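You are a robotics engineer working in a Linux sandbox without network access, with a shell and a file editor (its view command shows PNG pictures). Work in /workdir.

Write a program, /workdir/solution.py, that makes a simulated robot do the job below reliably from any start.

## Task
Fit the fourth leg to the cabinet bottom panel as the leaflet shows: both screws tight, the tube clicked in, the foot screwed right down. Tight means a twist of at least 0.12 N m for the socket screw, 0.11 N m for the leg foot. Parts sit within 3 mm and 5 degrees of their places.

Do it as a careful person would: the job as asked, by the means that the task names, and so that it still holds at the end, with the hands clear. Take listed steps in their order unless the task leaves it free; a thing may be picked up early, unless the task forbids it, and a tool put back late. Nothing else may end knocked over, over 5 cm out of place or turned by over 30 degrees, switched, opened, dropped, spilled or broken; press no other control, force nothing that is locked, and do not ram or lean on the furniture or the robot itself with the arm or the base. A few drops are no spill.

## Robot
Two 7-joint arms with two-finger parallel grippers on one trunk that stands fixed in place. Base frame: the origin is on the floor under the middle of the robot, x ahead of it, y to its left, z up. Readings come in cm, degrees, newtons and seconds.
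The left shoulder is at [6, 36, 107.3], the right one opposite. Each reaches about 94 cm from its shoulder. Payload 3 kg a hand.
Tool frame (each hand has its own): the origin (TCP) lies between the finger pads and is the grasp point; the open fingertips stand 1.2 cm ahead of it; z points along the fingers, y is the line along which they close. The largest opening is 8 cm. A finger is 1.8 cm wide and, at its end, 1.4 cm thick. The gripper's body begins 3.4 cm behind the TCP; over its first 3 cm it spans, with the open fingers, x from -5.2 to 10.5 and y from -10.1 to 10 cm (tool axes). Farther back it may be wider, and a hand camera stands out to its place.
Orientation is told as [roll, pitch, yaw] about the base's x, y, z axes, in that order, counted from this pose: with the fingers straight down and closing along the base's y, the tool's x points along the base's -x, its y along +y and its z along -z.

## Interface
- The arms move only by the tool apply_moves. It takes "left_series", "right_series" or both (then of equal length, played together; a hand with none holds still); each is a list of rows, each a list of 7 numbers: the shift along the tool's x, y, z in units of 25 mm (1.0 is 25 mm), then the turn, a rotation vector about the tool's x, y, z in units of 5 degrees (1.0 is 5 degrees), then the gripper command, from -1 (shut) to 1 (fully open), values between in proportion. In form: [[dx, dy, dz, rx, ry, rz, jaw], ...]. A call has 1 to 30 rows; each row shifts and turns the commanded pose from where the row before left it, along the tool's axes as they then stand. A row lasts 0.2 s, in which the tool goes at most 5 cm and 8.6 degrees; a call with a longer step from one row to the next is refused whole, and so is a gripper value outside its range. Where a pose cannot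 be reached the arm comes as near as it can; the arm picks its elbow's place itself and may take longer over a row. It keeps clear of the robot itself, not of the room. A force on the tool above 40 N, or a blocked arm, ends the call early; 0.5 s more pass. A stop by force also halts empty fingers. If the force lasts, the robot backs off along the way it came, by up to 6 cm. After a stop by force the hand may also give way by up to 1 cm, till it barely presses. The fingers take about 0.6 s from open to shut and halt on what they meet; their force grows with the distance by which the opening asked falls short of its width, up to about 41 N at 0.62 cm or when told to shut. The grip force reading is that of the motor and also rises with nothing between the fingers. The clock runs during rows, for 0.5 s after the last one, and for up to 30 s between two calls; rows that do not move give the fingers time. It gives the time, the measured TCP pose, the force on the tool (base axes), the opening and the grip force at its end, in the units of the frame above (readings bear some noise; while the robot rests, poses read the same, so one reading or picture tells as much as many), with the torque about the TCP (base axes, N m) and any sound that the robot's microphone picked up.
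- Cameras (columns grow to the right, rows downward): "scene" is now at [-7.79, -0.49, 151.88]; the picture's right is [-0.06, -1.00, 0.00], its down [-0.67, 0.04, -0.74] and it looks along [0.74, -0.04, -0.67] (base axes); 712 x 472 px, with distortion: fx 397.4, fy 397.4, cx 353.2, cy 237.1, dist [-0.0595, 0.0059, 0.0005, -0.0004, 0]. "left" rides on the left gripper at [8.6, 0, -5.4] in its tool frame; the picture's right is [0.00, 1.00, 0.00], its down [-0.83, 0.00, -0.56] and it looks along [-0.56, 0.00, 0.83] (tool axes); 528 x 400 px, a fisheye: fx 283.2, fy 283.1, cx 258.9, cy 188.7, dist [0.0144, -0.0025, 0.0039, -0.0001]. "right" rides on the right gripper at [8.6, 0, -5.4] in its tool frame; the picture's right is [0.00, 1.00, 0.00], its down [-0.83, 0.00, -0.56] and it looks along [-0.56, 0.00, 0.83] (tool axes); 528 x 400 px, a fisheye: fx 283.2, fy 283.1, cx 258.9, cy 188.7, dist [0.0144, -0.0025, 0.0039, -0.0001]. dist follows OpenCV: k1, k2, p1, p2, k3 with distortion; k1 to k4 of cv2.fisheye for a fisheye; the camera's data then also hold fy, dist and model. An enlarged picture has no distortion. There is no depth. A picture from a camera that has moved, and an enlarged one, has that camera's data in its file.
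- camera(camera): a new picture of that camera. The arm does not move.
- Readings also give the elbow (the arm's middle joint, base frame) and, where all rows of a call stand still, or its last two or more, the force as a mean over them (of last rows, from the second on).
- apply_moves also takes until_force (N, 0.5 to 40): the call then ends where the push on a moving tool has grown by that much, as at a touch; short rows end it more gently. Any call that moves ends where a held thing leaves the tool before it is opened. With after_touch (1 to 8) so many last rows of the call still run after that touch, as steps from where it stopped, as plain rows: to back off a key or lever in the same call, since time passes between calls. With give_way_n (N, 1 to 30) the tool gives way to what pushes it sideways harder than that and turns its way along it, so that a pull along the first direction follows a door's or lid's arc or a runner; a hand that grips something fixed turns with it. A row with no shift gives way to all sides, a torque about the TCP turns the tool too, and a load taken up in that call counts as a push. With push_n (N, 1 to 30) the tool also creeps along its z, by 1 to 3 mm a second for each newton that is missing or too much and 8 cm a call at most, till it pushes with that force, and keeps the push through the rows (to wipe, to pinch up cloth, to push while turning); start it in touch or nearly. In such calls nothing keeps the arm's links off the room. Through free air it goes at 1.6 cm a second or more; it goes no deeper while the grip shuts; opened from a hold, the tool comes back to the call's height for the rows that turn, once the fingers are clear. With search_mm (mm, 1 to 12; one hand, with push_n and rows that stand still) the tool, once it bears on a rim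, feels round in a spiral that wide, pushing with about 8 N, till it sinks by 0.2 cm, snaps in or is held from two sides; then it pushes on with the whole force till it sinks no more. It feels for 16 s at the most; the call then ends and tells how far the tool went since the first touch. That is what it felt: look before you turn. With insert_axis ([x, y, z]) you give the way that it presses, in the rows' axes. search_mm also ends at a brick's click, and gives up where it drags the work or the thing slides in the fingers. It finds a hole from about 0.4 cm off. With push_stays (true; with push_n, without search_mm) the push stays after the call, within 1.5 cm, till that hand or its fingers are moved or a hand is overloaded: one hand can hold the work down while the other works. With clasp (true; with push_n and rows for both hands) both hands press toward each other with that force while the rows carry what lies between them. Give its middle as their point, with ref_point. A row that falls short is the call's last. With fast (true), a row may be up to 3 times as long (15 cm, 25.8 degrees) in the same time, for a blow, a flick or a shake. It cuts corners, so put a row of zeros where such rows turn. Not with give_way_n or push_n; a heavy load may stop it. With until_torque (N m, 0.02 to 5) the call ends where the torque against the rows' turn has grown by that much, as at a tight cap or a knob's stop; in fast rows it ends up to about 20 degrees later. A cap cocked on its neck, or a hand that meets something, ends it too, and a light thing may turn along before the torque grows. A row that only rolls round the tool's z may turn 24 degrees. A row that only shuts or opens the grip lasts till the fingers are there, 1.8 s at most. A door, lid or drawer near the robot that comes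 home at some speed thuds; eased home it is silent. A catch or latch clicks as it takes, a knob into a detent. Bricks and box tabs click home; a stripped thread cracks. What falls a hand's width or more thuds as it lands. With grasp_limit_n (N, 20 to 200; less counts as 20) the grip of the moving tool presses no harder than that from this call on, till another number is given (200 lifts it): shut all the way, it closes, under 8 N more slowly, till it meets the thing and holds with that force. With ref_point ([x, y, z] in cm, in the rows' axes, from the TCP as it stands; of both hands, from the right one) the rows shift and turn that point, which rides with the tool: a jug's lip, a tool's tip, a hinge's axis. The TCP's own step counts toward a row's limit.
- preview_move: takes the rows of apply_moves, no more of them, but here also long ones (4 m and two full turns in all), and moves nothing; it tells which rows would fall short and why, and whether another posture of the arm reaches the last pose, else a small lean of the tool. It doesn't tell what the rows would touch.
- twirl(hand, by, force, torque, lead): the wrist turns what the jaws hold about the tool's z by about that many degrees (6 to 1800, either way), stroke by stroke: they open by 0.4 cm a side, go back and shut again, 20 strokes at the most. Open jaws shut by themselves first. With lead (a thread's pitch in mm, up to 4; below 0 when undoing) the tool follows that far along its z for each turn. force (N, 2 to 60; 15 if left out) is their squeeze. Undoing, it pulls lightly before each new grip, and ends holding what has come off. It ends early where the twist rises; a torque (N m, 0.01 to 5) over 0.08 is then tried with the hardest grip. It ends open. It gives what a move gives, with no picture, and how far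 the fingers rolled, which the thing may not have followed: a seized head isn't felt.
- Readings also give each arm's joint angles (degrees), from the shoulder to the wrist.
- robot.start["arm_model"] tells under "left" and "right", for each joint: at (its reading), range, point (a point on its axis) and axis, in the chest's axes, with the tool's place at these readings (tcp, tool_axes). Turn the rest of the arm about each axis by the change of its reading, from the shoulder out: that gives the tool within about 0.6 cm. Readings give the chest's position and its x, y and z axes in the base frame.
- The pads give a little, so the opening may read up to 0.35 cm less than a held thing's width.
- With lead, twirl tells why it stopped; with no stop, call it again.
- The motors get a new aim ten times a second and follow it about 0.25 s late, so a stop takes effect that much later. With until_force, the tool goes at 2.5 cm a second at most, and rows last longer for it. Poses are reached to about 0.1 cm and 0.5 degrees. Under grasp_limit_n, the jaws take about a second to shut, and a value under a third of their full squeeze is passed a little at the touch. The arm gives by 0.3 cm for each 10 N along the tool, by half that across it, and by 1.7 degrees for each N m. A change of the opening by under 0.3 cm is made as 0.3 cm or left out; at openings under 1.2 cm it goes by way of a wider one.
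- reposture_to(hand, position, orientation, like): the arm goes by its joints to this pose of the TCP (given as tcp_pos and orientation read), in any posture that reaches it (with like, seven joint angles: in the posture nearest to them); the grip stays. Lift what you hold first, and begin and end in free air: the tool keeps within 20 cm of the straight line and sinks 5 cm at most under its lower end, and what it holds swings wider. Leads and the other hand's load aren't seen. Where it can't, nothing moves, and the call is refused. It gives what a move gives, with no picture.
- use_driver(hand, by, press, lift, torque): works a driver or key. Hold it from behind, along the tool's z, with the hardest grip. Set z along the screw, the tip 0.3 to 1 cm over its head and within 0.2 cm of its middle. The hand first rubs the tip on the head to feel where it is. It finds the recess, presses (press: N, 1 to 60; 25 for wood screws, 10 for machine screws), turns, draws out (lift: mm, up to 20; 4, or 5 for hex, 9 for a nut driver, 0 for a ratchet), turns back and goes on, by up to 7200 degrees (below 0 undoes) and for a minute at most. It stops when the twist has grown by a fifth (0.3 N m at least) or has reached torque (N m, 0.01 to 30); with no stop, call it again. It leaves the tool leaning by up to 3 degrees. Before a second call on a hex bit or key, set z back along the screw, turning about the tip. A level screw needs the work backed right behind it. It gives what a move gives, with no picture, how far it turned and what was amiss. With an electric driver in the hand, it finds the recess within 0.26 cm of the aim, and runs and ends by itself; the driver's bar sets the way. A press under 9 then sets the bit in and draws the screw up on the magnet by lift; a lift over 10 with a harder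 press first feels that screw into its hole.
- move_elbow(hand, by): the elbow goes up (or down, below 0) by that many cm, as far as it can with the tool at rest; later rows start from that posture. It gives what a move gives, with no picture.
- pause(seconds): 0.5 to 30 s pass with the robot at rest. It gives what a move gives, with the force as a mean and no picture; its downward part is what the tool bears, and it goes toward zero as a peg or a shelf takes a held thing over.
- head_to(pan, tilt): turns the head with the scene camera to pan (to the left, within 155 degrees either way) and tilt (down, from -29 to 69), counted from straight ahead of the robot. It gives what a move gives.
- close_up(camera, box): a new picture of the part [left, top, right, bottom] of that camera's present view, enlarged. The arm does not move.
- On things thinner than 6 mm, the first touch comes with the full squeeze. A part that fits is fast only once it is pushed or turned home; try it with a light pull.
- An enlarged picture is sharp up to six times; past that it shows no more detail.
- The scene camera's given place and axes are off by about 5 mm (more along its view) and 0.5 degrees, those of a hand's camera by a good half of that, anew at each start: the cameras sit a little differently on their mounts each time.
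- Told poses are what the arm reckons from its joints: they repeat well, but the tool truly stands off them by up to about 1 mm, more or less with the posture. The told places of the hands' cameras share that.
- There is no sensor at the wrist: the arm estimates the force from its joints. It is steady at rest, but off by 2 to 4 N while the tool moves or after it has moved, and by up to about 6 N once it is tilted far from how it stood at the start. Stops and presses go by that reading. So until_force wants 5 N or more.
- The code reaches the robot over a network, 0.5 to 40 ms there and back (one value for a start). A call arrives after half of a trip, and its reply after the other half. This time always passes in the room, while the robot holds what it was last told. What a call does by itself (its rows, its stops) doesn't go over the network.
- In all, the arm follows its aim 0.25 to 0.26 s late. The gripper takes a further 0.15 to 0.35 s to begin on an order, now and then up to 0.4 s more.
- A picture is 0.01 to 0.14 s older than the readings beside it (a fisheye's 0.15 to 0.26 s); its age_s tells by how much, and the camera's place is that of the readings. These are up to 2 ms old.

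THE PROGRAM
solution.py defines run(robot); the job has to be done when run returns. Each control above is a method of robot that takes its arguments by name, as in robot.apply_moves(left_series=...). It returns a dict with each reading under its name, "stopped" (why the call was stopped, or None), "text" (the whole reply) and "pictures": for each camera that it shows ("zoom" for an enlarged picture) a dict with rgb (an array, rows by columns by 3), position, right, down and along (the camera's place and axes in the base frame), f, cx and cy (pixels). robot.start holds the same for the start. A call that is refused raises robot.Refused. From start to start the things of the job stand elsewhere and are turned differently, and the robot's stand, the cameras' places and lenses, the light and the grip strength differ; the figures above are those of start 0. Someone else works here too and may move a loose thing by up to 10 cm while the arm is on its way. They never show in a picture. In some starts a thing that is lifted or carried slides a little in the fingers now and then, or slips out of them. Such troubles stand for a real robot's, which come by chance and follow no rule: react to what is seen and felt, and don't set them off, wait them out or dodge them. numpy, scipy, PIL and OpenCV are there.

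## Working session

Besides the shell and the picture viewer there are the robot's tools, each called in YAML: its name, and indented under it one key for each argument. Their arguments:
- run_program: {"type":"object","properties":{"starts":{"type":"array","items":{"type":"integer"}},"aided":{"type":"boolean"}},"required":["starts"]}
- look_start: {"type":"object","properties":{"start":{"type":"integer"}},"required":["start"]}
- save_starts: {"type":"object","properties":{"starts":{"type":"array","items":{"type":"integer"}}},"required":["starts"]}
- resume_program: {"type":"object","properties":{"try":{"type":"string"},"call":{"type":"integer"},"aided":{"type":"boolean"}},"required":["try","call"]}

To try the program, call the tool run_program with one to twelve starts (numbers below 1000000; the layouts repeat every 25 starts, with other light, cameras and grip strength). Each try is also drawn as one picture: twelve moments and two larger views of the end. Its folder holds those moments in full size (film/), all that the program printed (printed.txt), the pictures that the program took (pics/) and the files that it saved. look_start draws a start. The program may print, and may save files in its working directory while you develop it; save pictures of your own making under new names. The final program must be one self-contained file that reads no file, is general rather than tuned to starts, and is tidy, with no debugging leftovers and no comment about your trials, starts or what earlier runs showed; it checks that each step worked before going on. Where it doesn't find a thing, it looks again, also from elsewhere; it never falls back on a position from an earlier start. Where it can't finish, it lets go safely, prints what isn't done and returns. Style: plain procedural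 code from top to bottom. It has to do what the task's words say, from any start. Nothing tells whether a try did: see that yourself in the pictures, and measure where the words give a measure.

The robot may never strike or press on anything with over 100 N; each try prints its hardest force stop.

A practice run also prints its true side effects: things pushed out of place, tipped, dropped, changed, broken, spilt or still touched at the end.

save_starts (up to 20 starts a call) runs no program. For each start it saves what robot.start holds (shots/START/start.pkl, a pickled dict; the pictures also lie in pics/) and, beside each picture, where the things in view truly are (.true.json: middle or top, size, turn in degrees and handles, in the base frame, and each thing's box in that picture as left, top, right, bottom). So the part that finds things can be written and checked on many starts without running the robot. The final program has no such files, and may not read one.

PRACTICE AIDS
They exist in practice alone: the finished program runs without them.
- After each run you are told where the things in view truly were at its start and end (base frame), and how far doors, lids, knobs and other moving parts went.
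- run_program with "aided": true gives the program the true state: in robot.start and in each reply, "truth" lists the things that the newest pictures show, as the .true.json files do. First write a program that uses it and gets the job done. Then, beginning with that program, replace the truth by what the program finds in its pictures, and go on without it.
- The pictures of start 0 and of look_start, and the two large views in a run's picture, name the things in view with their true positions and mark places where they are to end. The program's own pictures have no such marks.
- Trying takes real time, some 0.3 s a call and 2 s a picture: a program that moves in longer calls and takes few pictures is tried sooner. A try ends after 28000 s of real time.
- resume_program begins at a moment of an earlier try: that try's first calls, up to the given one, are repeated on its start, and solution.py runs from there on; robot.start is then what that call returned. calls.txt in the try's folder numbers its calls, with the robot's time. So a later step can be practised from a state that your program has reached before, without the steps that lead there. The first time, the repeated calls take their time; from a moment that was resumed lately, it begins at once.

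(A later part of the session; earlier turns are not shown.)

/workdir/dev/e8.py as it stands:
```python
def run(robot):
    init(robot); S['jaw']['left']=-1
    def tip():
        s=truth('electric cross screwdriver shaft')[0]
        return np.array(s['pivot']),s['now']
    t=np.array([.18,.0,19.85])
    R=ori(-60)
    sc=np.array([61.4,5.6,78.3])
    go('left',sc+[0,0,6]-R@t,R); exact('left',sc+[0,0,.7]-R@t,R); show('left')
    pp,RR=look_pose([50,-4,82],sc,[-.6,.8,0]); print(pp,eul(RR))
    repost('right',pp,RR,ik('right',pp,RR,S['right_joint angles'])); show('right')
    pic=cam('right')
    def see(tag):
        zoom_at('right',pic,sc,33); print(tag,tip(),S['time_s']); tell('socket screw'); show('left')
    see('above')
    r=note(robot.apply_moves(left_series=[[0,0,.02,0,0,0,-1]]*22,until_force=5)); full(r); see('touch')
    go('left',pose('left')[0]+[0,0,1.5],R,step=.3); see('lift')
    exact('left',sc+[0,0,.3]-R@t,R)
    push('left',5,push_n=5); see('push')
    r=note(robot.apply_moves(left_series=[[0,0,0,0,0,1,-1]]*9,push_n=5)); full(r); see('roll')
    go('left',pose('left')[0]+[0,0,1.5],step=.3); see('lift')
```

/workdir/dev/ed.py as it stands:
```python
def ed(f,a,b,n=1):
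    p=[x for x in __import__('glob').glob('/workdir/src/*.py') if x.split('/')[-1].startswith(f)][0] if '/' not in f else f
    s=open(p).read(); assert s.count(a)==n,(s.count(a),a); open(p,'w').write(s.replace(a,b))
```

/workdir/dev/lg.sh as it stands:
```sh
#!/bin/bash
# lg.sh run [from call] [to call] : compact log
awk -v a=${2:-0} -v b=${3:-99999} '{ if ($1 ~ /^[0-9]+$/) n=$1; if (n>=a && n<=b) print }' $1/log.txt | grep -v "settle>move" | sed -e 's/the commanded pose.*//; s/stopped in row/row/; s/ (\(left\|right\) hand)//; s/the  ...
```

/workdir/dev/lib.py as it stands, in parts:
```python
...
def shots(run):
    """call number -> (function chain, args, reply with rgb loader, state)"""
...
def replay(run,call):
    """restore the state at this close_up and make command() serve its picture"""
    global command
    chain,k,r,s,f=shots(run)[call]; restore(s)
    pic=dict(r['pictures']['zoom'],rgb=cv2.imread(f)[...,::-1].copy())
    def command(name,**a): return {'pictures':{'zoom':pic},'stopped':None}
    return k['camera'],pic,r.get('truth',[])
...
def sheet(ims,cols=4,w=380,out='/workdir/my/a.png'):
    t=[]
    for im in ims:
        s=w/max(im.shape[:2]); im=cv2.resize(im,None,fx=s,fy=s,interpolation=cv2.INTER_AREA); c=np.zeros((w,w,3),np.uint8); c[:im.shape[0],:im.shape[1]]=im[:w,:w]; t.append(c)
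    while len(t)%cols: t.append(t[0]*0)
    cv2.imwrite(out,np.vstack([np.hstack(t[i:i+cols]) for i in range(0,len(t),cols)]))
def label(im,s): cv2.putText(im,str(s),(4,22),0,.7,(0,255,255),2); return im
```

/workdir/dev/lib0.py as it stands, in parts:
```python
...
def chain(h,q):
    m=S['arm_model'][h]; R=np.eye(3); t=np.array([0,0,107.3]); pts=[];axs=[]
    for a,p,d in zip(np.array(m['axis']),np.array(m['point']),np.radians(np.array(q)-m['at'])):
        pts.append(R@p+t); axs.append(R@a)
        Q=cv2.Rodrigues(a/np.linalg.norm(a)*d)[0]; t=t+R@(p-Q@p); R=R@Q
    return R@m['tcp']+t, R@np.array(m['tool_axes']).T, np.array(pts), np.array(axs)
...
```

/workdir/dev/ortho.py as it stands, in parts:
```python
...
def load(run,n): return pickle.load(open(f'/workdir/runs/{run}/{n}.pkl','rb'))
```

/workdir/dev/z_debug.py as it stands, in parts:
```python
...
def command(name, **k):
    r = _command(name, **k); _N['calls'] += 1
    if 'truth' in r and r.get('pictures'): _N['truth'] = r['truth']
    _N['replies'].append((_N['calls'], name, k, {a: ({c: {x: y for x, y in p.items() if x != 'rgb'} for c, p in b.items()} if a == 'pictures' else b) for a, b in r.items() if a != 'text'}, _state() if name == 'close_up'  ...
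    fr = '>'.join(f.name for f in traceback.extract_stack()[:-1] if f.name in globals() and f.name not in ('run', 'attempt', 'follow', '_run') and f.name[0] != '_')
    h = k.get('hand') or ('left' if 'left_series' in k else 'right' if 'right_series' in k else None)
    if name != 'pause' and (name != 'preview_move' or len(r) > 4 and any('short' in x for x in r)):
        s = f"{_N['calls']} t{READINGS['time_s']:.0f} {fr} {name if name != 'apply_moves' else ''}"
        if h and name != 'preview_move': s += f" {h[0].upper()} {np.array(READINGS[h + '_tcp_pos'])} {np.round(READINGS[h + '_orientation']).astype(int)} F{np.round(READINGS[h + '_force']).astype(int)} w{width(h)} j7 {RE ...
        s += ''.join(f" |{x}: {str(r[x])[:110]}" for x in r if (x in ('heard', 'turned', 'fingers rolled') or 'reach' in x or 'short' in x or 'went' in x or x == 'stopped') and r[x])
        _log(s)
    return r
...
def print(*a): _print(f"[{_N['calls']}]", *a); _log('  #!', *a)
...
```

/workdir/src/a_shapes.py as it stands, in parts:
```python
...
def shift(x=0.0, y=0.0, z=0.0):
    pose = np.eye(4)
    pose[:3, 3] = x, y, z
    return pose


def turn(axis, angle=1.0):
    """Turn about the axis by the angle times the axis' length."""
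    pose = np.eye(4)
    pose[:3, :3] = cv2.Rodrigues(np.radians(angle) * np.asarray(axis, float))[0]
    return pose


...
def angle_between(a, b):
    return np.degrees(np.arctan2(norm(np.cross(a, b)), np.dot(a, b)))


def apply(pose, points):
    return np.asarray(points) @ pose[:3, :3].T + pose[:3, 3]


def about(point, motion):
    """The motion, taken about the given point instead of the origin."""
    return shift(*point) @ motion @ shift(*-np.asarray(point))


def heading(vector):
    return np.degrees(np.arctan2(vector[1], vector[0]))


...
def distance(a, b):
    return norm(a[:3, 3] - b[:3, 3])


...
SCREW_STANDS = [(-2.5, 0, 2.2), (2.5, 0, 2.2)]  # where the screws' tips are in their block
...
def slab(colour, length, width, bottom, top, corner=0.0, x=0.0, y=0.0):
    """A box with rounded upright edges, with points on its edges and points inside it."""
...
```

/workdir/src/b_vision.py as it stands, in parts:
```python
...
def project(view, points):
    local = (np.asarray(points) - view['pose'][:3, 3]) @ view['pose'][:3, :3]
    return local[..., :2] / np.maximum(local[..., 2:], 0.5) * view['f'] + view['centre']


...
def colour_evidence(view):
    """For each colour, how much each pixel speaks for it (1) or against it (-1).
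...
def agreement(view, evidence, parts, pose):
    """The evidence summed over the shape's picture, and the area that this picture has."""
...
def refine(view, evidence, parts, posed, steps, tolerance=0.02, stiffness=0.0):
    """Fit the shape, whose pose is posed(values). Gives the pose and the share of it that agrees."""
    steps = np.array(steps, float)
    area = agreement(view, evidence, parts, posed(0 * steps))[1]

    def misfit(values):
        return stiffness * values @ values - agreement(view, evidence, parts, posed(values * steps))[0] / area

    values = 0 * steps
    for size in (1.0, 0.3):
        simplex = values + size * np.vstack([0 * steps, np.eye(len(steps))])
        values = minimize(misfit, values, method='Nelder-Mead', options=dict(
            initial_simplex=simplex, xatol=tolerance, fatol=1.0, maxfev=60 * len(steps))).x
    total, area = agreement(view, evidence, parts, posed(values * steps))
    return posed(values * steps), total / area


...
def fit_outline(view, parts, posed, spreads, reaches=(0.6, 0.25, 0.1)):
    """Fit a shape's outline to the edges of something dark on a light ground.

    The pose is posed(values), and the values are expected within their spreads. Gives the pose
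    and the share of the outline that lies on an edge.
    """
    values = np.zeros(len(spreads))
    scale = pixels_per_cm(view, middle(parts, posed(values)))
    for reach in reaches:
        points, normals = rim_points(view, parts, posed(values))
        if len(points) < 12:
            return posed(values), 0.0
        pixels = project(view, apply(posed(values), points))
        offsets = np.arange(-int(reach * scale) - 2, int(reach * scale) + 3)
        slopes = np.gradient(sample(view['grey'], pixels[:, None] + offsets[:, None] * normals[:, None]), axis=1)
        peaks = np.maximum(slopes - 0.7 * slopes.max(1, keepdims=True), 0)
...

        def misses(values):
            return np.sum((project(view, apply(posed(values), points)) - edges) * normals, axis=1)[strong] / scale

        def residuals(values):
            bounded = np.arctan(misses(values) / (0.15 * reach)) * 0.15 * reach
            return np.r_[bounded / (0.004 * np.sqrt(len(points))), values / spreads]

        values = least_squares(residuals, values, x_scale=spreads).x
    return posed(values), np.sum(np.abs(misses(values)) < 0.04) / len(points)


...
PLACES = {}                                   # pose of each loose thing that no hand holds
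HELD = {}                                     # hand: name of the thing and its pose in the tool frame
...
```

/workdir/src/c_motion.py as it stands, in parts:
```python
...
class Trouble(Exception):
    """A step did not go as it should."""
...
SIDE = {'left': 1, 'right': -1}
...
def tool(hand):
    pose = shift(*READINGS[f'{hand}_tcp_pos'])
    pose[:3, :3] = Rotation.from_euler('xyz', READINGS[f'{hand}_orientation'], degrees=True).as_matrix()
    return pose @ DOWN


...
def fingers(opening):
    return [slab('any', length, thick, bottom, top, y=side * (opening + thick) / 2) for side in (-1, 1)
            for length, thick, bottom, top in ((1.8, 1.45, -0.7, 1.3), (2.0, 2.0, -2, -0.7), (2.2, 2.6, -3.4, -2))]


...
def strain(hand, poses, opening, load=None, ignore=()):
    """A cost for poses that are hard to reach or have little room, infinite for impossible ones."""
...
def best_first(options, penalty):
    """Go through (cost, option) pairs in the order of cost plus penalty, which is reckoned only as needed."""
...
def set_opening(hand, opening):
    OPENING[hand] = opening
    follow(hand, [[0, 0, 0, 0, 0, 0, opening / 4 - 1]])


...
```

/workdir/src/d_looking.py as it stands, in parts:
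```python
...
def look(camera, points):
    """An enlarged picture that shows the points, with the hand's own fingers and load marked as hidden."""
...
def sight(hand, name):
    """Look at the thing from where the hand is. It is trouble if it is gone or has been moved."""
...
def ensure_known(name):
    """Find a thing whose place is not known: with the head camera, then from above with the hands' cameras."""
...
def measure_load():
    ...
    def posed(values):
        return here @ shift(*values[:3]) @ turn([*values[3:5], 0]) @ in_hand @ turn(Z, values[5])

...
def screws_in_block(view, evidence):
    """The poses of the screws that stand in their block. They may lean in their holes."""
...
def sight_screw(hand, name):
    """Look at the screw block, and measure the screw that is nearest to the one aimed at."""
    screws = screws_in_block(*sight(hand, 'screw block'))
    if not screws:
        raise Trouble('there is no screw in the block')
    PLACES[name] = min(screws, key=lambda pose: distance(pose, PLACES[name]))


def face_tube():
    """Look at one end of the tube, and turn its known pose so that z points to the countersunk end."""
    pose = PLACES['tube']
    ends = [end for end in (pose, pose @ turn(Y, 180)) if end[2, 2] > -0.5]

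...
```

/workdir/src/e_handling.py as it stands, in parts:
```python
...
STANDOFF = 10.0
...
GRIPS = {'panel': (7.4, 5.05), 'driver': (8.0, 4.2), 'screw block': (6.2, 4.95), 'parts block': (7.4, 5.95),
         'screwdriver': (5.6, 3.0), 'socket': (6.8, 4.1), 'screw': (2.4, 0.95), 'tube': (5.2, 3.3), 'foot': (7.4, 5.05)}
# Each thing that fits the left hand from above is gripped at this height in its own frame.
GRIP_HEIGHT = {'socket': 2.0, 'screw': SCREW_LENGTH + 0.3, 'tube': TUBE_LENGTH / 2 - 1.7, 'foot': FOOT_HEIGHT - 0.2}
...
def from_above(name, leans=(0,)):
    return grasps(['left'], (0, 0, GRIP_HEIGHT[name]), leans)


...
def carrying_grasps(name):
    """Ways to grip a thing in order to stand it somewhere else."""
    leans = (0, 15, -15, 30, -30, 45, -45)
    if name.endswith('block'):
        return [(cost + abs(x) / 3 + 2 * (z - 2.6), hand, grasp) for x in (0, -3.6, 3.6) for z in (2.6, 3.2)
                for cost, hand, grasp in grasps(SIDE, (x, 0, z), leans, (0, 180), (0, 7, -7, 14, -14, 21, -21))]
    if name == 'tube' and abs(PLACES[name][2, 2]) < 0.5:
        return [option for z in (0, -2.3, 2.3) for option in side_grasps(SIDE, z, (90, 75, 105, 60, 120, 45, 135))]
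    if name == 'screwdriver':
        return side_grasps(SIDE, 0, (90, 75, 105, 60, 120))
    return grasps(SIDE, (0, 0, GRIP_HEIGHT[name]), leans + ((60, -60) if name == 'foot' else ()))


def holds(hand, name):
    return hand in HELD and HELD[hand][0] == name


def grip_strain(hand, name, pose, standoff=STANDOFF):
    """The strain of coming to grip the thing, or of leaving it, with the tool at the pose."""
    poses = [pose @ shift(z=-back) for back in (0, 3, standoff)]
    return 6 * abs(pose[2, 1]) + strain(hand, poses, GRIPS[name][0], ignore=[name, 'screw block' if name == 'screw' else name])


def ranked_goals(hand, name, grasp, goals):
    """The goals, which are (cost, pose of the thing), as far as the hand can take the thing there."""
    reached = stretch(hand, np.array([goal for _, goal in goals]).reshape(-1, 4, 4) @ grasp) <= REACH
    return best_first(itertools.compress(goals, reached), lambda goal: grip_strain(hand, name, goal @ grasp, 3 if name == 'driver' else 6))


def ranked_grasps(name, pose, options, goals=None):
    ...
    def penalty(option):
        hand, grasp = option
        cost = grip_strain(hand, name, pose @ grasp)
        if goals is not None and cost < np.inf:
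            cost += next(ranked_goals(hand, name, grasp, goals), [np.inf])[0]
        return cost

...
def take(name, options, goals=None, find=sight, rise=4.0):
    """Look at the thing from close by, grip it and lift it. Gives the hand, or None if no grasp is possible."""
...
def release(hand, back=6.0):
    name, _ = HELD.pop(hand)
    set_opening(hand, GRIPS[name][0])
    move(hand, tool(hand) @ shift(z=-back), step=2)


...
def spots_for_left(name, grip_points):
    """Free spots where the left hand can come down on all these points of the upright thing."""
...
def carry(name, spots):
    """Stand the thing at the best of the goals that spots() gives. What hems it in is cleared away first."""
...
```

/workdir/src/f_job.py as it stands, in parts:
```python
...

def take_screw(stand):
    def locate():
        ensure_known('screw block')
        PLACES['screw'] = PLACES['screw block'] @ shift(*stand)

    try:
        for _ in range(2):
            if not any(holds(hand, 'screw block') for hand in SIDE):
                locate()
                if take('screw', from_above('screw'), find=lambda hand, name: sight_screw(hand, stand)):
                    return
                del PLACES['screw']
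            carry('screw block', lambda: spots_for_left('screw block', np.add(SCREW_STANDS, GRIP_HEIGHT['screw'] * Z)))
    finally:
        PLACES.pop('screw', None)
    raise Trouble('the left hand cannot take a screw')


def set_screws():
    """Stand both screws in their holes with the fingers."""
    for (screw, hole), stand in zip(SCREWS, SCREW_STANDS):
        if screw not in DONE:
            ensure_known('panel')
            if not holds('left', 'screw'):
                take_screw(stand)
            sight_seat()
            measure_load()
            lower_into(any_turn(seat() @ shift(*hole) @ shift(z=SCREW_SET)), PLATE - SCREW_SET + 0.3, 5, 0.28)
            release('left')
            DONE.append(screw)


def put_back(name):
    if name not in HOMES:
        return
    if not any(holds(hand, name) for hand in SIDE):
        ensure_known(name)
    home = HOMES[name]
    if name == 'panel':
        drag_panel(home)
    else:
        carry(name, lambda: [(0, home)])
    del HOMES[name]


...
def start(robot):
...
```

View /workdir/my/a.png

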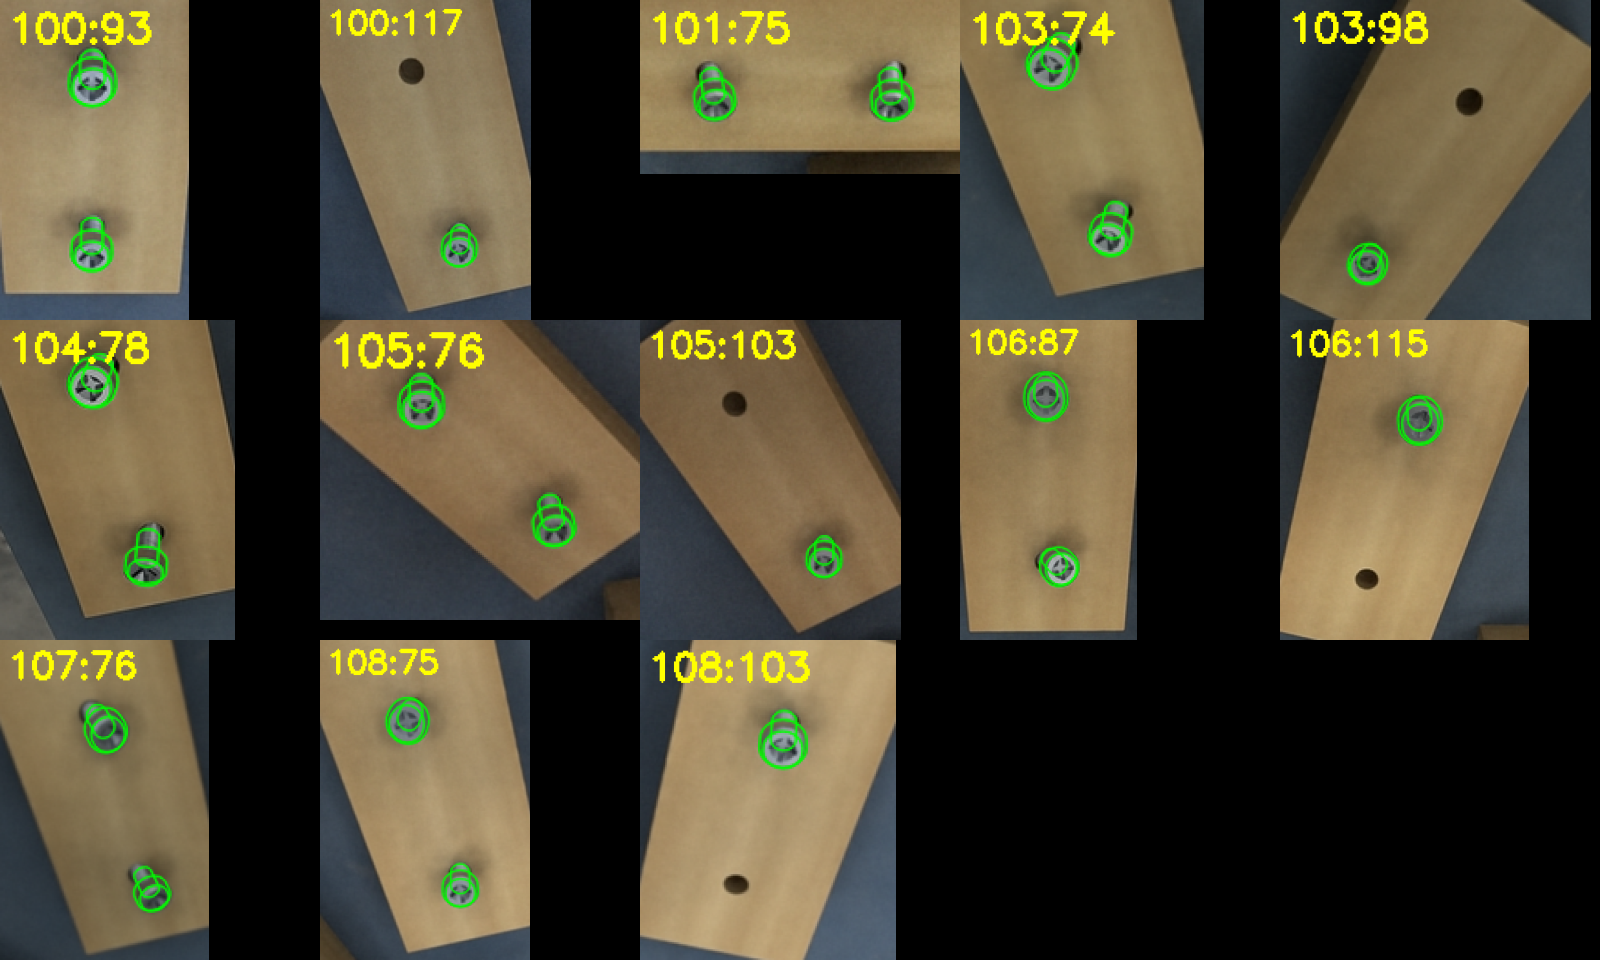

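```bash
cd /workdir; cat > dev/e1.py <<'E'
exec(open('/workdir/dev/ed.py').read())
ed('d','''    """Look at the screw block, and measure the screw that is nearest to the one aimed at."""
    screws = screws_in_block(*sight(hand, 'screw block'))
    if not screws:
        raise Trouble('there is no screw in the block')
    PLACES[name] = min(screws, key=lambda pose: distance(pose, PLACES[name]))
''','''    """Look at the screw block, and measure the screw that is nearest to the one aimed at.

    A leaning screw is noted as upright over its tip, with y along its lean: fingers that close that way set it straight.
    """
    screws = screws_in_block(*sight(hand, 'screw block'))
    if not screws:
        raise Trouble('there is no screw in the block')
    pose = min(screws, key=lambda pose: distance(pose, PLACES[name]))
    height, across = (0.2, pose[:3, 2]) if angle_between(pose[:3, 2], Z) > 6.5 else (1.8, tool(hand)[:3, 1])
    PLACES[name] = shift(*apply(pose, height * Z) - height * Z) @ turn(Z, heading(across) - 90)
''')
ed('e',"'screw': (2.4, 0.95)","'screw': (3.2, 0.95)")
ed('e','''def grip_strain(hand, name, pose, standoff=STANDOFF):
    """The strain of coming to grip the thing, or of leaving it, with the tool at the pose."""
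    poses = [pose @ shift(z=-back) for back in (0, 3, standoff)]
    return 6 * abs(pose[2, 1]) + strain(hand, poses, GRIPS[name][0], ignore=[name, 'screw block' if name == 'screw' else name])
''','''def parting_opening(name):
    return min(GRIPS[name][0], 2 * GRIPS[name][1])


def grip_strain(hand, name, pose, opening, standoff):
    """The strain of coming to grip the thing, or of leaving it, with the tool at the pose."""
    poses = [pose @ shift(z=-back) for back in (0, 3, standoff)]
    return 6 * abs(pose[2, 1]) + strain(hand, poses, opening, ignore=[name, 'screw block' if name == 'screw' else name])
''')
ed('e','''    return best_first(itertools.compress(goals, reached), lambda goal: grip_strain(hand, name, goal @ grasp, 3 if name == 'driver' else 6))
''','''    return best_first(itertools.compress(goals, reached),
                      lambda goal: grip_strain(hand, name, goal @ grasp, parting_opening(name), 3 if name == 'driver' else 6))
''')
ed('e',"cost = grip_strain(hand, name, pose @ grasp)","cost = grip_strain(hand, name, pose @ grasp, GRIPS[name][0], STANDOFF)")
ed('e','''    name, _ = HELD.pop(hand)
    set_opening(hand, GRIPS[name][0])''','''    name, _ = HELD.pop(hand)
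    set_opening(hand, parting_opening(name))''')
ed('e','''        return [(cost + abs(x) / 3 + 2 * (z - 2.6), hand, grasp) for x in (0, -3.6, 3.6) for z in (2.6, 3.2)
''','''        return [(cost + abs(x) / 2 + 3 * abs(z - 2.3), hand, grasp) for x in (0, -3.6, 3.6) for z in (2.3, 2.7, 3.2)
''')
ed('c','''            for length, thick, bottom, top in ((1.8, 1.45, -0.7, 1.3), (2.0, 2.0, -2, -0.7), (2.2, 2.6, -3.4, -2))]''',
'''            for length, thick, bottom, top in ((1.3, 1.45, 0.8, 1.25), (1.8, 1.45, -0.7, 0.8), (2.0, 2.0, -2, -0.7),
                                               (2.2, 2.6, -3.4, -2))]''')
s=open('/workdir/src/f_job.py').read()
a=s.index('def take_screw'); b=s.index('def put_back')
s=s[:a]+'''def take_screw(stand):
    options = [(cost + 12 * grasp[0, 1] ** 2, hand, grasp) for cost, hand, grasp in from_above('screw')]
    for _ in range(2):
        if not any(holds(hand, 'screw block') for hand in SIDE):
            ensure_known('screw block')
            PLACES['screw'] = PLACES['screw block'] @ shift(*stand)
            try:
                if take('screw', options, find=sight_screw):
                    return
            finally:
                PLACES.pop('screw', None)
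        carry('screw block', lambda: spots_for_left('screw block', np.add(SCREW_STANDS, GRIP_HEIGHT['screw'] * Z)))
    raise Trouble('the left hand cannot take a screw')


'''+s[s.index('def set_screws'):]
open('/workdir/src/f_job.py','w').write(s)
ed('b','''    The pose is posed(values), and the values are expected within their spreads. Gives the pose
    and the share of the outline that lies on an edge.
    """
    values = np.zeros(len(spreads))
''','''    The pose is posed(values), and the values are expected within their spreads. One more value is the
    width by which all edges seem to lie too far out. Gives the pose and the share of the outline that is on an edge.
    """
    spreads = np.r_[spreads, 0.03]
    values = np.zeros(len(spreads))
''')
ed('b',"            return np.sum((project(view, apply(posed(values), points)) - edges) * normals, axis=1)[strong] / scale\n",
"            return np.sum((project(view, apply(posed(values), points)) - edges) * normals, axis=1)[strong] / scale + values[-1]\n")
E
python3 dev/e1.py; sed -i 's/        values = least_squares(residuals, values, x_scale=spreads).x/&/' src/b_vision.py; python3 dev/t5.py 024/100:screw 024/101:89 024/103:88 024/103:112 024/104:screw 024/105:screw 024/107:90 024/108:screw 024/106:screw 2>&1 | cut -c1-170; python3 dev/t5.py 024/100:socket 024/101:socket 024/103:socket 024/104:socket 024/105:socket 024/106:socket 024/107:socket 024/108:socket | cut -c1-170
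```

```text
024/100:107 screw 0.97  pos [-0.11  0.02  2.27] axis [ 0.04 -0.02] dturn -0.1 tilt 2.5/2 err(tool) [ 0.15 -0.02 -0.07]
024/100:132 screw 0.99  pos [-0.05  0.05  2.31] axis [ 0.02 -0.03] dturn -0.1 tilt 2.1/2 err(tool) [ 0.11 -0.01 -0.08]
024/101:89 screw 0.99  pos [ 0.31 -0.12  2.21] axis [-0.14  0.07] dturn -0.2 tilt 8.7/11 err(tool) [ 0.07  0.02 -0.08]
024/103:88 screw 0.96  pos [-0.18  0.27  2.36] axis [ 0.07 -0.14] dturn 0.2 tilt 9.3/10 err(tool) [-0.03 -0.03 -0.07]
024/103:112 screw 0.96  pos [-0.43  0.16  2.3 ] axis [ 0.18 -0.09] dturn -0.6 tilt 11.4/11 err(tool) [-0.05 -0.   -0.02]
024/104:92 screw 0.94  pos [-0.22  0.32  2.29] axis [ 0.09 -0.16] dturn -0.1 tilt 10.5/11 err(tool) [ 0.05 -0.03 -0.07]
024/104:100 screw 0.96  pos [-0.22  0.31  2.28] axis [ 0.09 -0.17] dturn -0.0 tilt 10.7/11 err(tool) [ 0.13  0.02 -0.1 ]
024/104:108 screw 0.96  pos [-0.2   0.32  2.27] axis [ 0.08 -0.17] dturn 0.1 tilt 11.2/11 err(tool) [ 0.14  0.02 -0.08]
024/104:116 screw 0.96  pos [-0.19  0.3   2.27] axis [ 0.08 -0.17] dturn 0.1 tilt 10.6/10 err(tool) [ 0.09  0.   -0.02]
024/104:124 screw 0.96  pos [-0.18  0.3   2.27] axis [ 0.08 -0.17] dturn -0.1 tilt 10.5/10 err(tool) [ 0.07 -0.02 -0.06]
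024/105:92 screw 0.97  pos [-0.03  0.11  2.41] axis [ 0.01 -0.06] dturn -0.0 tilt 3.3/4 err(tool) [ 0.03 -0.05 -0.05]
024/105:117 screw 0.98  pos [-0.06 -0.03  2.36] axis [0.02 0.02] dturn 0.1 tilt 1.7/1 err(tool) [ 0.   -0.03 -0.04]
024/107:90 screw 0.91  pos [ 0.08 -0.52  2.15] axis [-0.04  0.25] dturn 0.4 tilt 14.3/20 err(tool) [ 0.11  0.01 -0.11]
024/108:90 screw 0.99  pos [-0.06  0.04  2.38] axis [ 0.02 -0.03] dturn -0.0 tilt 2.0/2 err(tool) [ 0.07 -0.03 -0.1 ]
024/108:118 screw 0.97  pos [-0.01  0.01  2.42] axis [ 0.01 -0.01] dturn -0.2 tilt 0.8/1 err(tool) [-0.03  0.    0.  ]
024/106:101 screw 0.94  pos [-0.54 -0.51  2.34] axis [0.23 0.25] dturn 0.0 tilt 19.6/22 err(tool) [ 0.1  -0.06 -0.07]
024/106:109 screw 0.93  pos [-0.57 -0.5   2.35] axis [0.24 0.25] dturn -0.4 tilt 20.1/21 err(tool) [ 0.09 -0.07 -0.05]
024/100:64 socket 0.95  pos [ 0.43 -0.02  1.92] axis [-0.2  0. ] dturn -0.4 tilt 11.8/12 err(tool) [-0.04 -0.01  0.08]
024/101:45 socket 0.73  pos [-0.06  0.01  1.94] axis [ 0.01 -0.  ] dturn -0.7 tilt 0.9/0 err(tool) [-0.09  0.04  0.09]
024/103:45 socket 0.78  pos [-0.07 -0.01  1.97] axis [ 0.02 -0.  ] dturn -0.8 tilt 0.8/0 err(tool) [-0.13  0.03  0.01]
024/104:47 socket 0.75  pos [ 0.   -0.03  2.01] axis [0.01 0.01] dturn 1.2 tilt 1.1/0 err(tool) [-0.08 -0.02  0.11]
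024/105:46 socket 0.71  pos [ 0.02 -0.01  1.97] axis [0.01 0.  ] dturn 0.6 tilt 1.0/0 err(tool) [-0.13  0.03  0.08]
024/106:47 socket 0.65  pos [ 0.08 -0.02  2.46] axis [0.02 0.  ] dturn 0.1 tilt 0.8/0 err(tool) [-0.12 -0.11  0.06]
024/107:49 socket 0.98  pos [-0.02  0.01  2.03] axis [ 0.02 -0.  ] dturn -0.7 tilt 1.2/0 err(tool) [-0.14  0.03  0.12]
024/108:46 socket 0.80  pos [0.02 0.01 2.06] axis [ 0.02 -0.01] dturn 0.0 tilt 1.0/0 err(tool) [-0.04 -0.03  0.08]
```

```bash
cd /workdir; cat > dev/e1.py <<'E'
exec(open('/workdir/dev/ed.py').read())
ed('d',"return here @ shift(*values[:3]) @ turn([*values[3:5], 0]) @ in_hand @ turn(Z, values[5])","return here @ shift(*values[:3]) @ about(0.6 * Z, turn([*values[3:5], 0])) @ in_hand @ turn(Z, values[5])")
E
python3 dev/e1.py; python3 dev/t5.py 024/107:90 024/106:101 024/103:88 | cut -c1-150; W=200 dev/lg.sh runs/024_start105 140 175; python3 - <<'E'
exec(open('/workdir/dev/lib.py').read())
S=shots('024/105'); 
ims=[]
for run in ('024/105','024/108'):
  S=shots(run)
  for n,s in S.items():
    if 'fetch_driver' in s[0] and n<175:
        ims.append(label(cv2.imread(s[4]),f'{run}:{n}'))
        if run=='024/105':
          for t in s[2]['truth']:
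            if 'electric' in t['name'] or 'tool block' in t['name']: print(n,{k:v for k,v in t.items() if k!='box'})
sheet(ims,3,530)
E
```

```text
024/107:90 screw 0.93  pos [ 0.13 -0.54  2.13] axis [-0.08  0.28] dturn 0.5 tilt 16.7/20 err(tool) [ 0.11  0.03 -0.12]
024/106:101 screw 0.46  pos [-0.37 -0.51  2.32] axis [0.2  0.29] dturn -0.2 tilt 20.4/22 err(tool) [ 0.25 -0.01 -0.08]
024/103:88 screw 0.95  pos [-0.15  0.27  2.33] axis [ 0.08 -0.15] dturn -0.0 tilt 10.0/10 err(tool) [ 0.01 -0.04 -0.09]
140 t148 set_down>release>set_opening R [77.95 -7.06 76.61] [ 0 0 116] F[-1 0 0] w6.15 j7 -92
141 t149 set_down>release>move R [77.96 -7.08 82.57] [ 0 0 116] F[-1 1 0] w6.15 j7 -92
#STEP drive the screws call 141
143 t154 fetch_driver>take>travel R [ 78.83 -12.02 93.94] [ 0 -62 -10] F[-1 0 -3] w7.95 j7 -2
145 t156 take>sight>look close_up
 # seen driver err [ 1.16 -0.44 -4.3 ] tilt 0.0/0 yaw 82.3
 # seen tool block err [ 0.41 -0.13 0. ] tilt 0.0/0 yaw -0.2
147 t157 fetch_driver>take>travel R [ 81.12 -12.8 93.94] [ 1 -62 -11] F[-1 0 -2] w7.95 j7 -1
149 t160 take>grip>move R [ 89.74 -14.24 89.2 ] [ 1 -62 -10] F[-4 0 -2] w7.95 j7 15
150 t161 take>grip>set_opening R [ 89.74 -14.27 89.2 ] [ 1 -62 -11] F[-3 1 -2] w4.18 j7 14
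151 t163 fetch_driver>take>move R [ 89.79 -14.26 98.15] [ 0 -62 -10] F[-2 -1 -7] w4.18 j7 9
153 t166 hand_over>go>travel R [ 69.04 10.08 103.05] [ 0 -62 35] F[-1 1 -6] w4.18 j7 -30
158 t172 hand_over>go>travel L [ 69.65 10.31 115.15] [ 0 0 -145] F[2 0 0] w7.97 j7 -110
161 t176 hand_over>grip>move L [ 69.71 10.46 108.18] [ 0 0 -145] F[0 1 0] w7.97 j7 -109
162 t178 hand_over>grip>set_opening L [ 69.69 10.45 108.19] [ 0 0 -145] F[2 0 0] w4.18 j7 -109
163 t179 hand_over>release>set_opening R [ 69.02 9.95 103.01] [ 0 -62 35] F[-2 0 -4] w8.0 j7 -29
164 t180 hand_over>release>move R [ 63.95 6.44 106.23] [ 0 -62 35] F[ 0 1 -3] w8.0 j7 -29
166 t185 park>go>travel R [ 39.96 -54.99 104.11] [ 0 0 35] F[-1 1 0] w8.0 j7 -24
168 t188 measure_load>go_to_any>travel L [79.78 29.39 97.72] [ 0 0 -150] F[ 2 -1 -1] w4.18 j7 -130
170 t188 fetch_driver>measure_load>look close_up
 # outline share 0.00
 #! Trouble: the driver does not show in the fingers as it should
172 t190 sight_seat>go_to_any>travel L [ 69.52 16.7 101.66] [ 0 0 -150] F[3 0 1] w4.18 j7 -117
174 t191 drive_screws>sight_seat>look close_up
 # outline share 0.81
 # seat [73.79 19.21 75.89] -93.05 socket err [-0.11 -0.09 0.04] tilt 0.0/0 yaw -0.1
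145 {'name': 'electric cross screwdriver', 'centre': [89.4, -14.0, 89.9], 'size': [4.2, 4.2, 13.4], 'yaw': -90.0, 'tilt': 0, 'foot_top_z': [83.2, 96.6]}
145 {'name': 'electric cross screwdriver shaft', 'centre': [89.5, -14.0, 79.5], 'moves': 'turns', 'axis': [-0.01, 0.0, 1.0], 'pivot': [89.5, -14.0, 74.6], 'now': 0.0, 'shut_open': [0.0, 360.0]}
145 {'name': 'tool block', 'centre': [89.5, -14.0, 77.5], 'size': [10.5, 7.0, 7.0], 'yaw': -90.0, 'tilt': 0, 'foot_top_z': [74.0, 81.0]}
170 {'name': 'electric cross screwdriver', 'centre': [79.3, 29.2, 93.3], 'size': [4.2, 4.2, 13.4], 'yaw': -60.0, 'tilt': 3, 'foot_top_z': [86.5, 100.1]}
170 {'name': 'electric cross screwdriver shaft', 'centre': [78.9, 28.9, 82.9], 'moves': 'turns', 'axis': [0.04, 0.02, 1.0], 'pivot': [78.6, 28.8, 78.0], 'now': 0.0, 'shut_open': [0.0, 360.0]}
```

View /workdir/my/a.png

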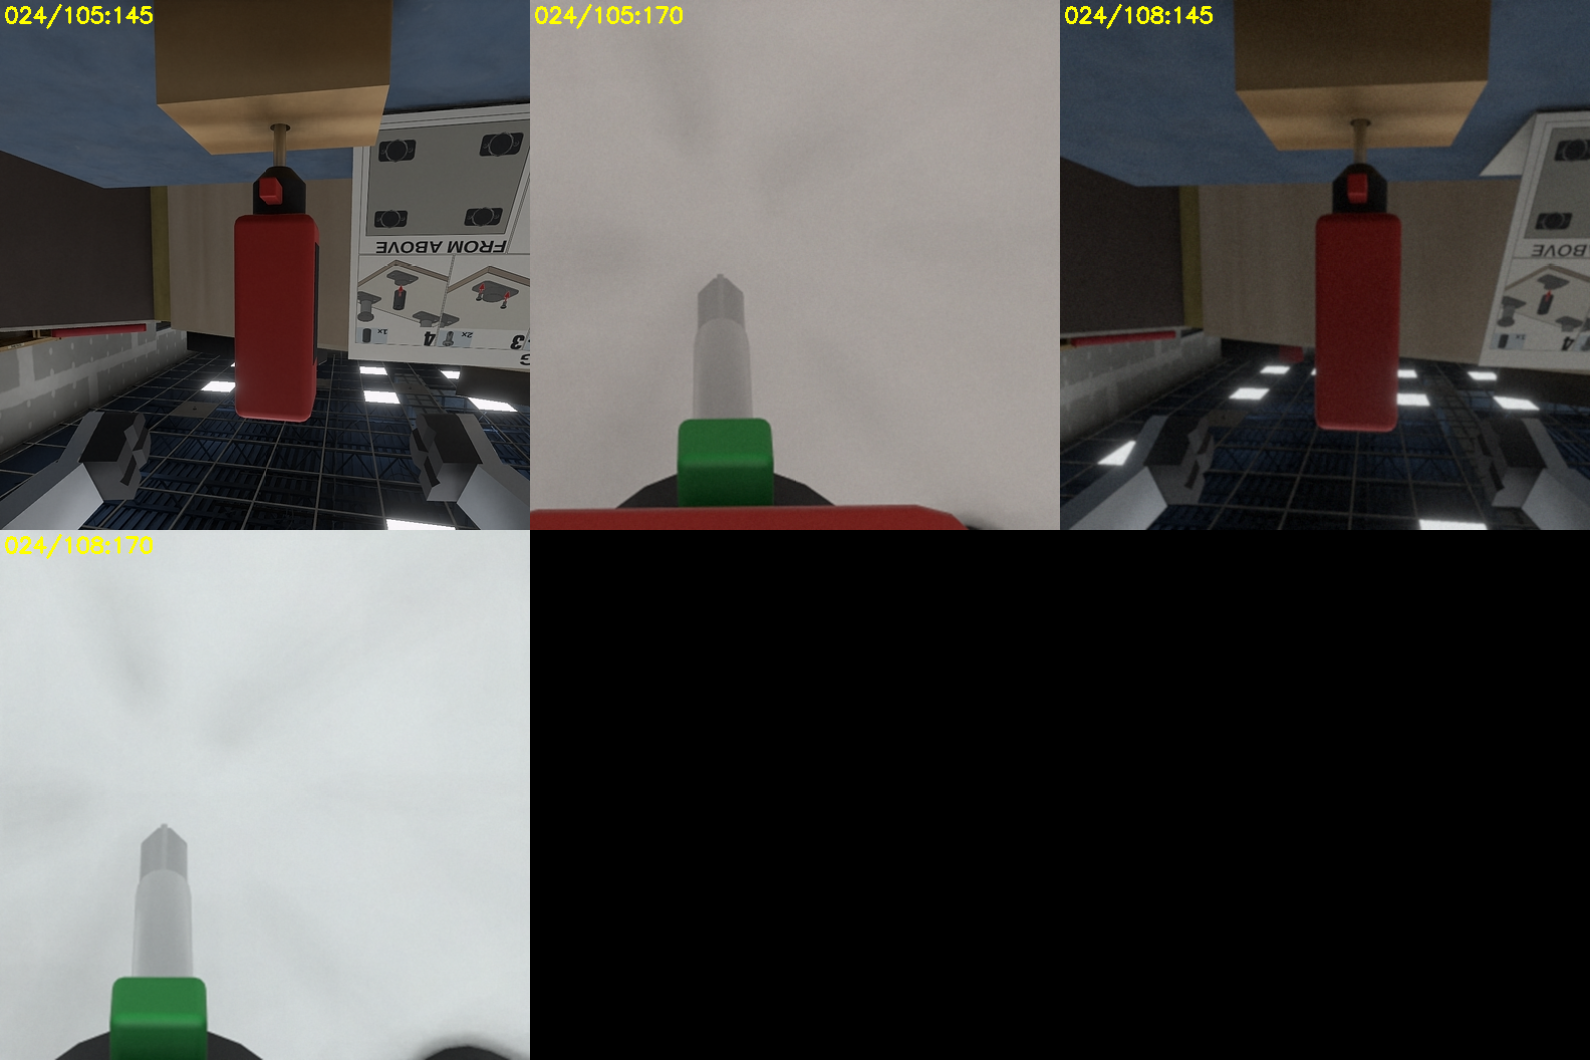

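```bash
cd /workdir; grep -n "STEP drive" runs/024_start100/log.txt; awk '/STEP drive/{f=1} f' runs/024_start100/log.txt | head -24 | cut -c1-260; python3 - <<'E'
exec(open('/workdir/dev/lib.py').read())
R=pickle.load(open('/workdir/runs/024_start100/replies.pkl','rb'))
for n,name,k,r,s in R:
    if 155<=n<=172 and ('right_series' in k): print(n,name,len(k['right_series']),r.get('right_joint angles'),r.get('right_elbow'),{a:b for a,b in r.items() if 'short' in a or 'posture' in a})
st=pickle.load(open(glob.glob('/workdir/shots/*/start.pkl')[0],'rb'))
for j in st['arm_model']['right']['joints'] if 'joints' in st['arm_model']['right'] else st['arm_model']['right'].items(): print(j)
for run in ('024/105','024/108'):
    cam,pic,truth=replay(run,145)
    view=look('right',np.zeros((1,3))+[89,-14,90]); ev=colour_evidence(view)
    t=[t for t in truth if t['name'].endswith('shaft')][0]; pose=shift(*t['pivot'])
    def mis(v): 
        a,b=agreement(view,ev,[slab('red',v[0],v[0],v[1],v[2],abs(v[3]))],shift(0,v[4],0)@pose); return -a
    r=minimize(mis,[4.2,11,22,0.5,0],method='Nelder-Mead',options=dict(initial_simplex=np.array([4.2,11,22,0.5,0])+0.3*np.vstack([np.zeros(5),np.eye(5)])))
    print(run,r.x,t['pivot'],view['pose'][:3,3])
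E
grep -h "seen driver" runs/024*/log.txt; python3 - <<'E'
import json,glob
for f in sorted(glob.glob('/workdir/shots/*/pics/*scene.true.json'))[:30]:
    d=json.load(open(f)); d=d if isinstance(d,list) else d.get('things',d)
    print([(t['centre'][:2],t.get('yaw')) for t in d if t['name']=='electric cross screwdriver'],end=' ')
E
```

```text
143:#STEP drive the screws call 155
#STEP drive the screws call 155
157 t173 drive_screws>fetch_driver>take>travel  R [ 78.14 -20.33  93.93] [  0 -62 -15] F[ 0 -1  2] w7.95 j7 -34
159 t174 drive_screws>fetch_driver>take>sight>look close_up
  # seen driver err [-0.06 -0.16 -4.3 ] tilt 0.0/0 yaw 67.5
  # seen tool block err [0.35 0.13 0.  ] tilt 0.0/0 yaw -0.4
  # seen tube err [ 0.35 -0.19  0.  ] tilt 90.0/90 yaw 54.8
161 t175 drive_screws>fetch_driver>take>travel  R [ 79.95 -21.64  94.  ] [  0 -62 -15] F[0 1 4] w7.95 j7 -33
162 t176 drive_screws>fetch_driver>take>grip>settle>move  R [ 86.07 -23.35  90.53] [ -1 -62 -15] F[0 0 0] w7.95 j7 -68
163 t177 drive_screws>fetch_driver>take>grip>settle>move  R [ 85.99 -23.32  90.63] [  1 -62 -16] F[1 0 3] w7.95 j7 -67
164 t179 drive_screws>fetch_driver>take>grip>move  R [ 87.88 -23.83  89.5 ] [  0 -62 -15] F[1 1 3] w7.95 j7 -92 |right hand out of reach, approached as far as the arm can: row 6 (row 6: joint 6 at its end (1 is at the shoulder); short by 0.3 cm and 0.0 degrees
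165 t181 drive_screws>fetch_driver>take>grip>move  R [ 84.37 -22.88  91.62] [ -1 -62 -14] F[1 0 1] w7.95 j7 -65
  #! Trouble: the right hand did not get hold of the driver
167 t185 recover>survey>park>go>travel  R [ 39.96 -54.64 103.95] [  0   0 -15] F[-1  3  2] w7.95 j7 -40
168 t185 recover>survey>look close_up
170 t190 drive_screws>fetch_driver>take>travel  R [ 78.04 -20.39  93.95] [  1 -62 -15] F[2 0 1] w7.95 j7 -54
172 t191 drive_screws>fetch_driver>take>sight>look close_up
  # seen driver err [ 0.08 -0.2  -4.3 ] tilt 0.0/0 yaw 67.5
  # seen tool block err [0.42 0.09 0.  ] tilt 0.0/0 yaw 0.8
174 t193 drive_screws>fetch_driver>take>travel  R [ 80.15 -21.59  93.89] [  0 -62 -15] F[ 2 -1  3] w7.95 j7 -52
175 t194 drive_screws>fetch_driver>take>grip>settle>move  R [ 86.16 -23.38  90.59] [  0 -62 -14] F[2 0 2] w7.95 j7 -69
176 t196 drive_screws>fetch_driver>take>grip>move  R [ 87.99 -23.68  89.57] [  1 -62 -16] F[1 1 2] w7.95 j7 -90 |right hand out of reach, approached as far as the arm can: row 5 (row 5: joint 6 at its end (1 is at the shoulder); short by 0.4 cm and 0.0 degrees
177 t197 drive_screws>fetch_driver>take>grip>move  R [ 84.42 -22.87  91.54] [  0 -62 -15] F[1 1 2] w7.95 j7 -61
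  #! Trouble: the right hand did not get hold of the driver
179 t201 recover>survey>park>go>travel  R [ 39.81 -54.87 104.04] [  0   0 -15] F[0 3 2] w7.95 j7 -40
155 apply_moves 3 [8.6, 45.4, 7.6, 88.4, -7.1, 46.6, -101.9] [33.8, -30.69, 123.7] {}
156 preview_move 25 None None {}
157 apply_moves 24 [40.2, 48.5, -17.2, 95.7, 72.6, -30.7, -33.9] [29.69, -19.19, 122.3] {}
160 preview_move 2 None None {}
161 apply_moves 1 [41.4, 51.0, -21.8, 93.0, 73.1, -27.0, -33.0] [30.0, -18.8, 121.19] {}
162 apply_moves 3 [31.6, 66.7, -17.2, 60.4, 101.9, -25.5, -67.8] [34.71, -21.21, 112.6] {}
163 apply_moves 1 [32.1, 66.0, -17.9, 61.6, 101.8, -24.7, -66.6] [34.52, -21.1, 113.01] {}
164 apply_moves 7 [20.7, 76.8, 0.5, 35.4, 107.4, -32.9, -92.1] [36.51, -24.39, 106.48] {}
165 apply_moves 2 [44.3, 65.8, -35.4, 69.9, 113.5, -16.7, -65.0] [32.0, -17.4, 114.1] {}
166 preview_move 14 None None {}
167 apply_moves 14 [99.2, 39.4, -131.1, 148.3, 32.1, 64.0, -39.9] [9.58, -19.29, 135.1] {}
169 preview_move 14 None None {}
170 apply_moves 13 [66.9, 66.1, -55.7, 90.9, 119.4, -6.3, -53.8] [24.31, -10.3, 115.79] {}
('at', [18.56, -8.3, 5.13, 140.4, 1.05, 47.91, 22.99])
('range', [[-164.0, 164.0], [-99.0, 99.0], [-164.0, 164.0], [6.0, 174.0], [-164.0, 164.0], [-33.0, 179.0], [-209.0, 119.0]])
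('point', [[6.0, -36.0, 0.0], [6.0, -36.0, 0.0], [1.68, -37.45, 31.27], [9.15, -34.16, 32.46], [40.41, -20.76, 12.81], [40.41, -20.76, 12.81], [48.5, -17.33, 2.11]])
('axis', [[0.0, 0.0, 1.0], [-0.3183, 0.948, 0.0], [-0.1368, -0.0459, 0.9895], [-0.4008, 0.9161, -0.0129], [0.6828, 0.2893, -0.6708], [-0.3896, 0.921, 0.0007], [-0.001, 0.0003, -1.0]])
('slides', [False, False, False, False, False, False, False])
('tcp', [48.49, -17.33, -7.89])
('tool_axes', [[-1.0, 0.0011, 0.001], [0.0011, 1.0, 0.0003], [-0.001, 0.0003, -1.0]])
024/105 [ 3.93 11.33 21.65  0.84 -0.21] [89.5, -14.0, 74.6] [ 70.11 -10.58  89.  ]
024/108 [ 4.   11.27 21.53  0.76  0.25] [89.5, -14.0, 74.6] [ 70.62 -13.1   88.9 ]
  # seen driver err [-0.06 -0.16 -4.3 ] tilt 0.0/0 yaw 67.5
  # seen driver err [ 0.08 -0.2  -4.3 ] tilt 0.0/0 yaw 67.5
  # seen driver err [ 0.19 -0.22 -4.3 ] tilt 0.0/0 yaw 68.6
  # seen driver err [ 0.31  0.   -4.3 ] tilt 0.0/0 yaw -11.5
  # seen driver err [ 0.49 -0.23 -4.3 ] tilt 0.0/1 yaw 73.5
  # seen driver err [ 1.16 -0.44 -4.3 ] tilt 0.0/0 yaw 82.3
  # seen driver err [ 1.41 -0.   -4.3 ] tilt 0.0/0 yaw 80.4
[] [] [([89.4, -9.0], -90.0)] [([89.4, -14.0], -90.0)] [([89.4, -14.0], -90.0)] [([89.4, -14.0], -90.0)] [([89.4, -14.0], -90.0)] [([89.4, -14.0], -90.0)] [([89.4, -24.0], -90.0)] [([89.4, -19.0], -90.0)] [([89.4, -19.0], -90.0)] [([89.4, -14.0], -90.0)] [([89.4, -24.0], -90.0)] [([89.4, -4.0], -90.0)] [([89.4, -9.0], -90.0)] [([89.4, -14.0], -90.0)] [([89.4, -19.0], -90.0)] [([89.4, -19.0], -90.0)] [([89.4, -14.0], -90.0)] [([89.4, -14.0], -90.0)] [([89.4, -14.0], -90.0)] [([89.4, -9.0], -90.0)] [([89.4, -4.0], -90.0)] [([89.4, -14.0], -90.0)] [([89.4, -14.0], -90.0)] 
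```

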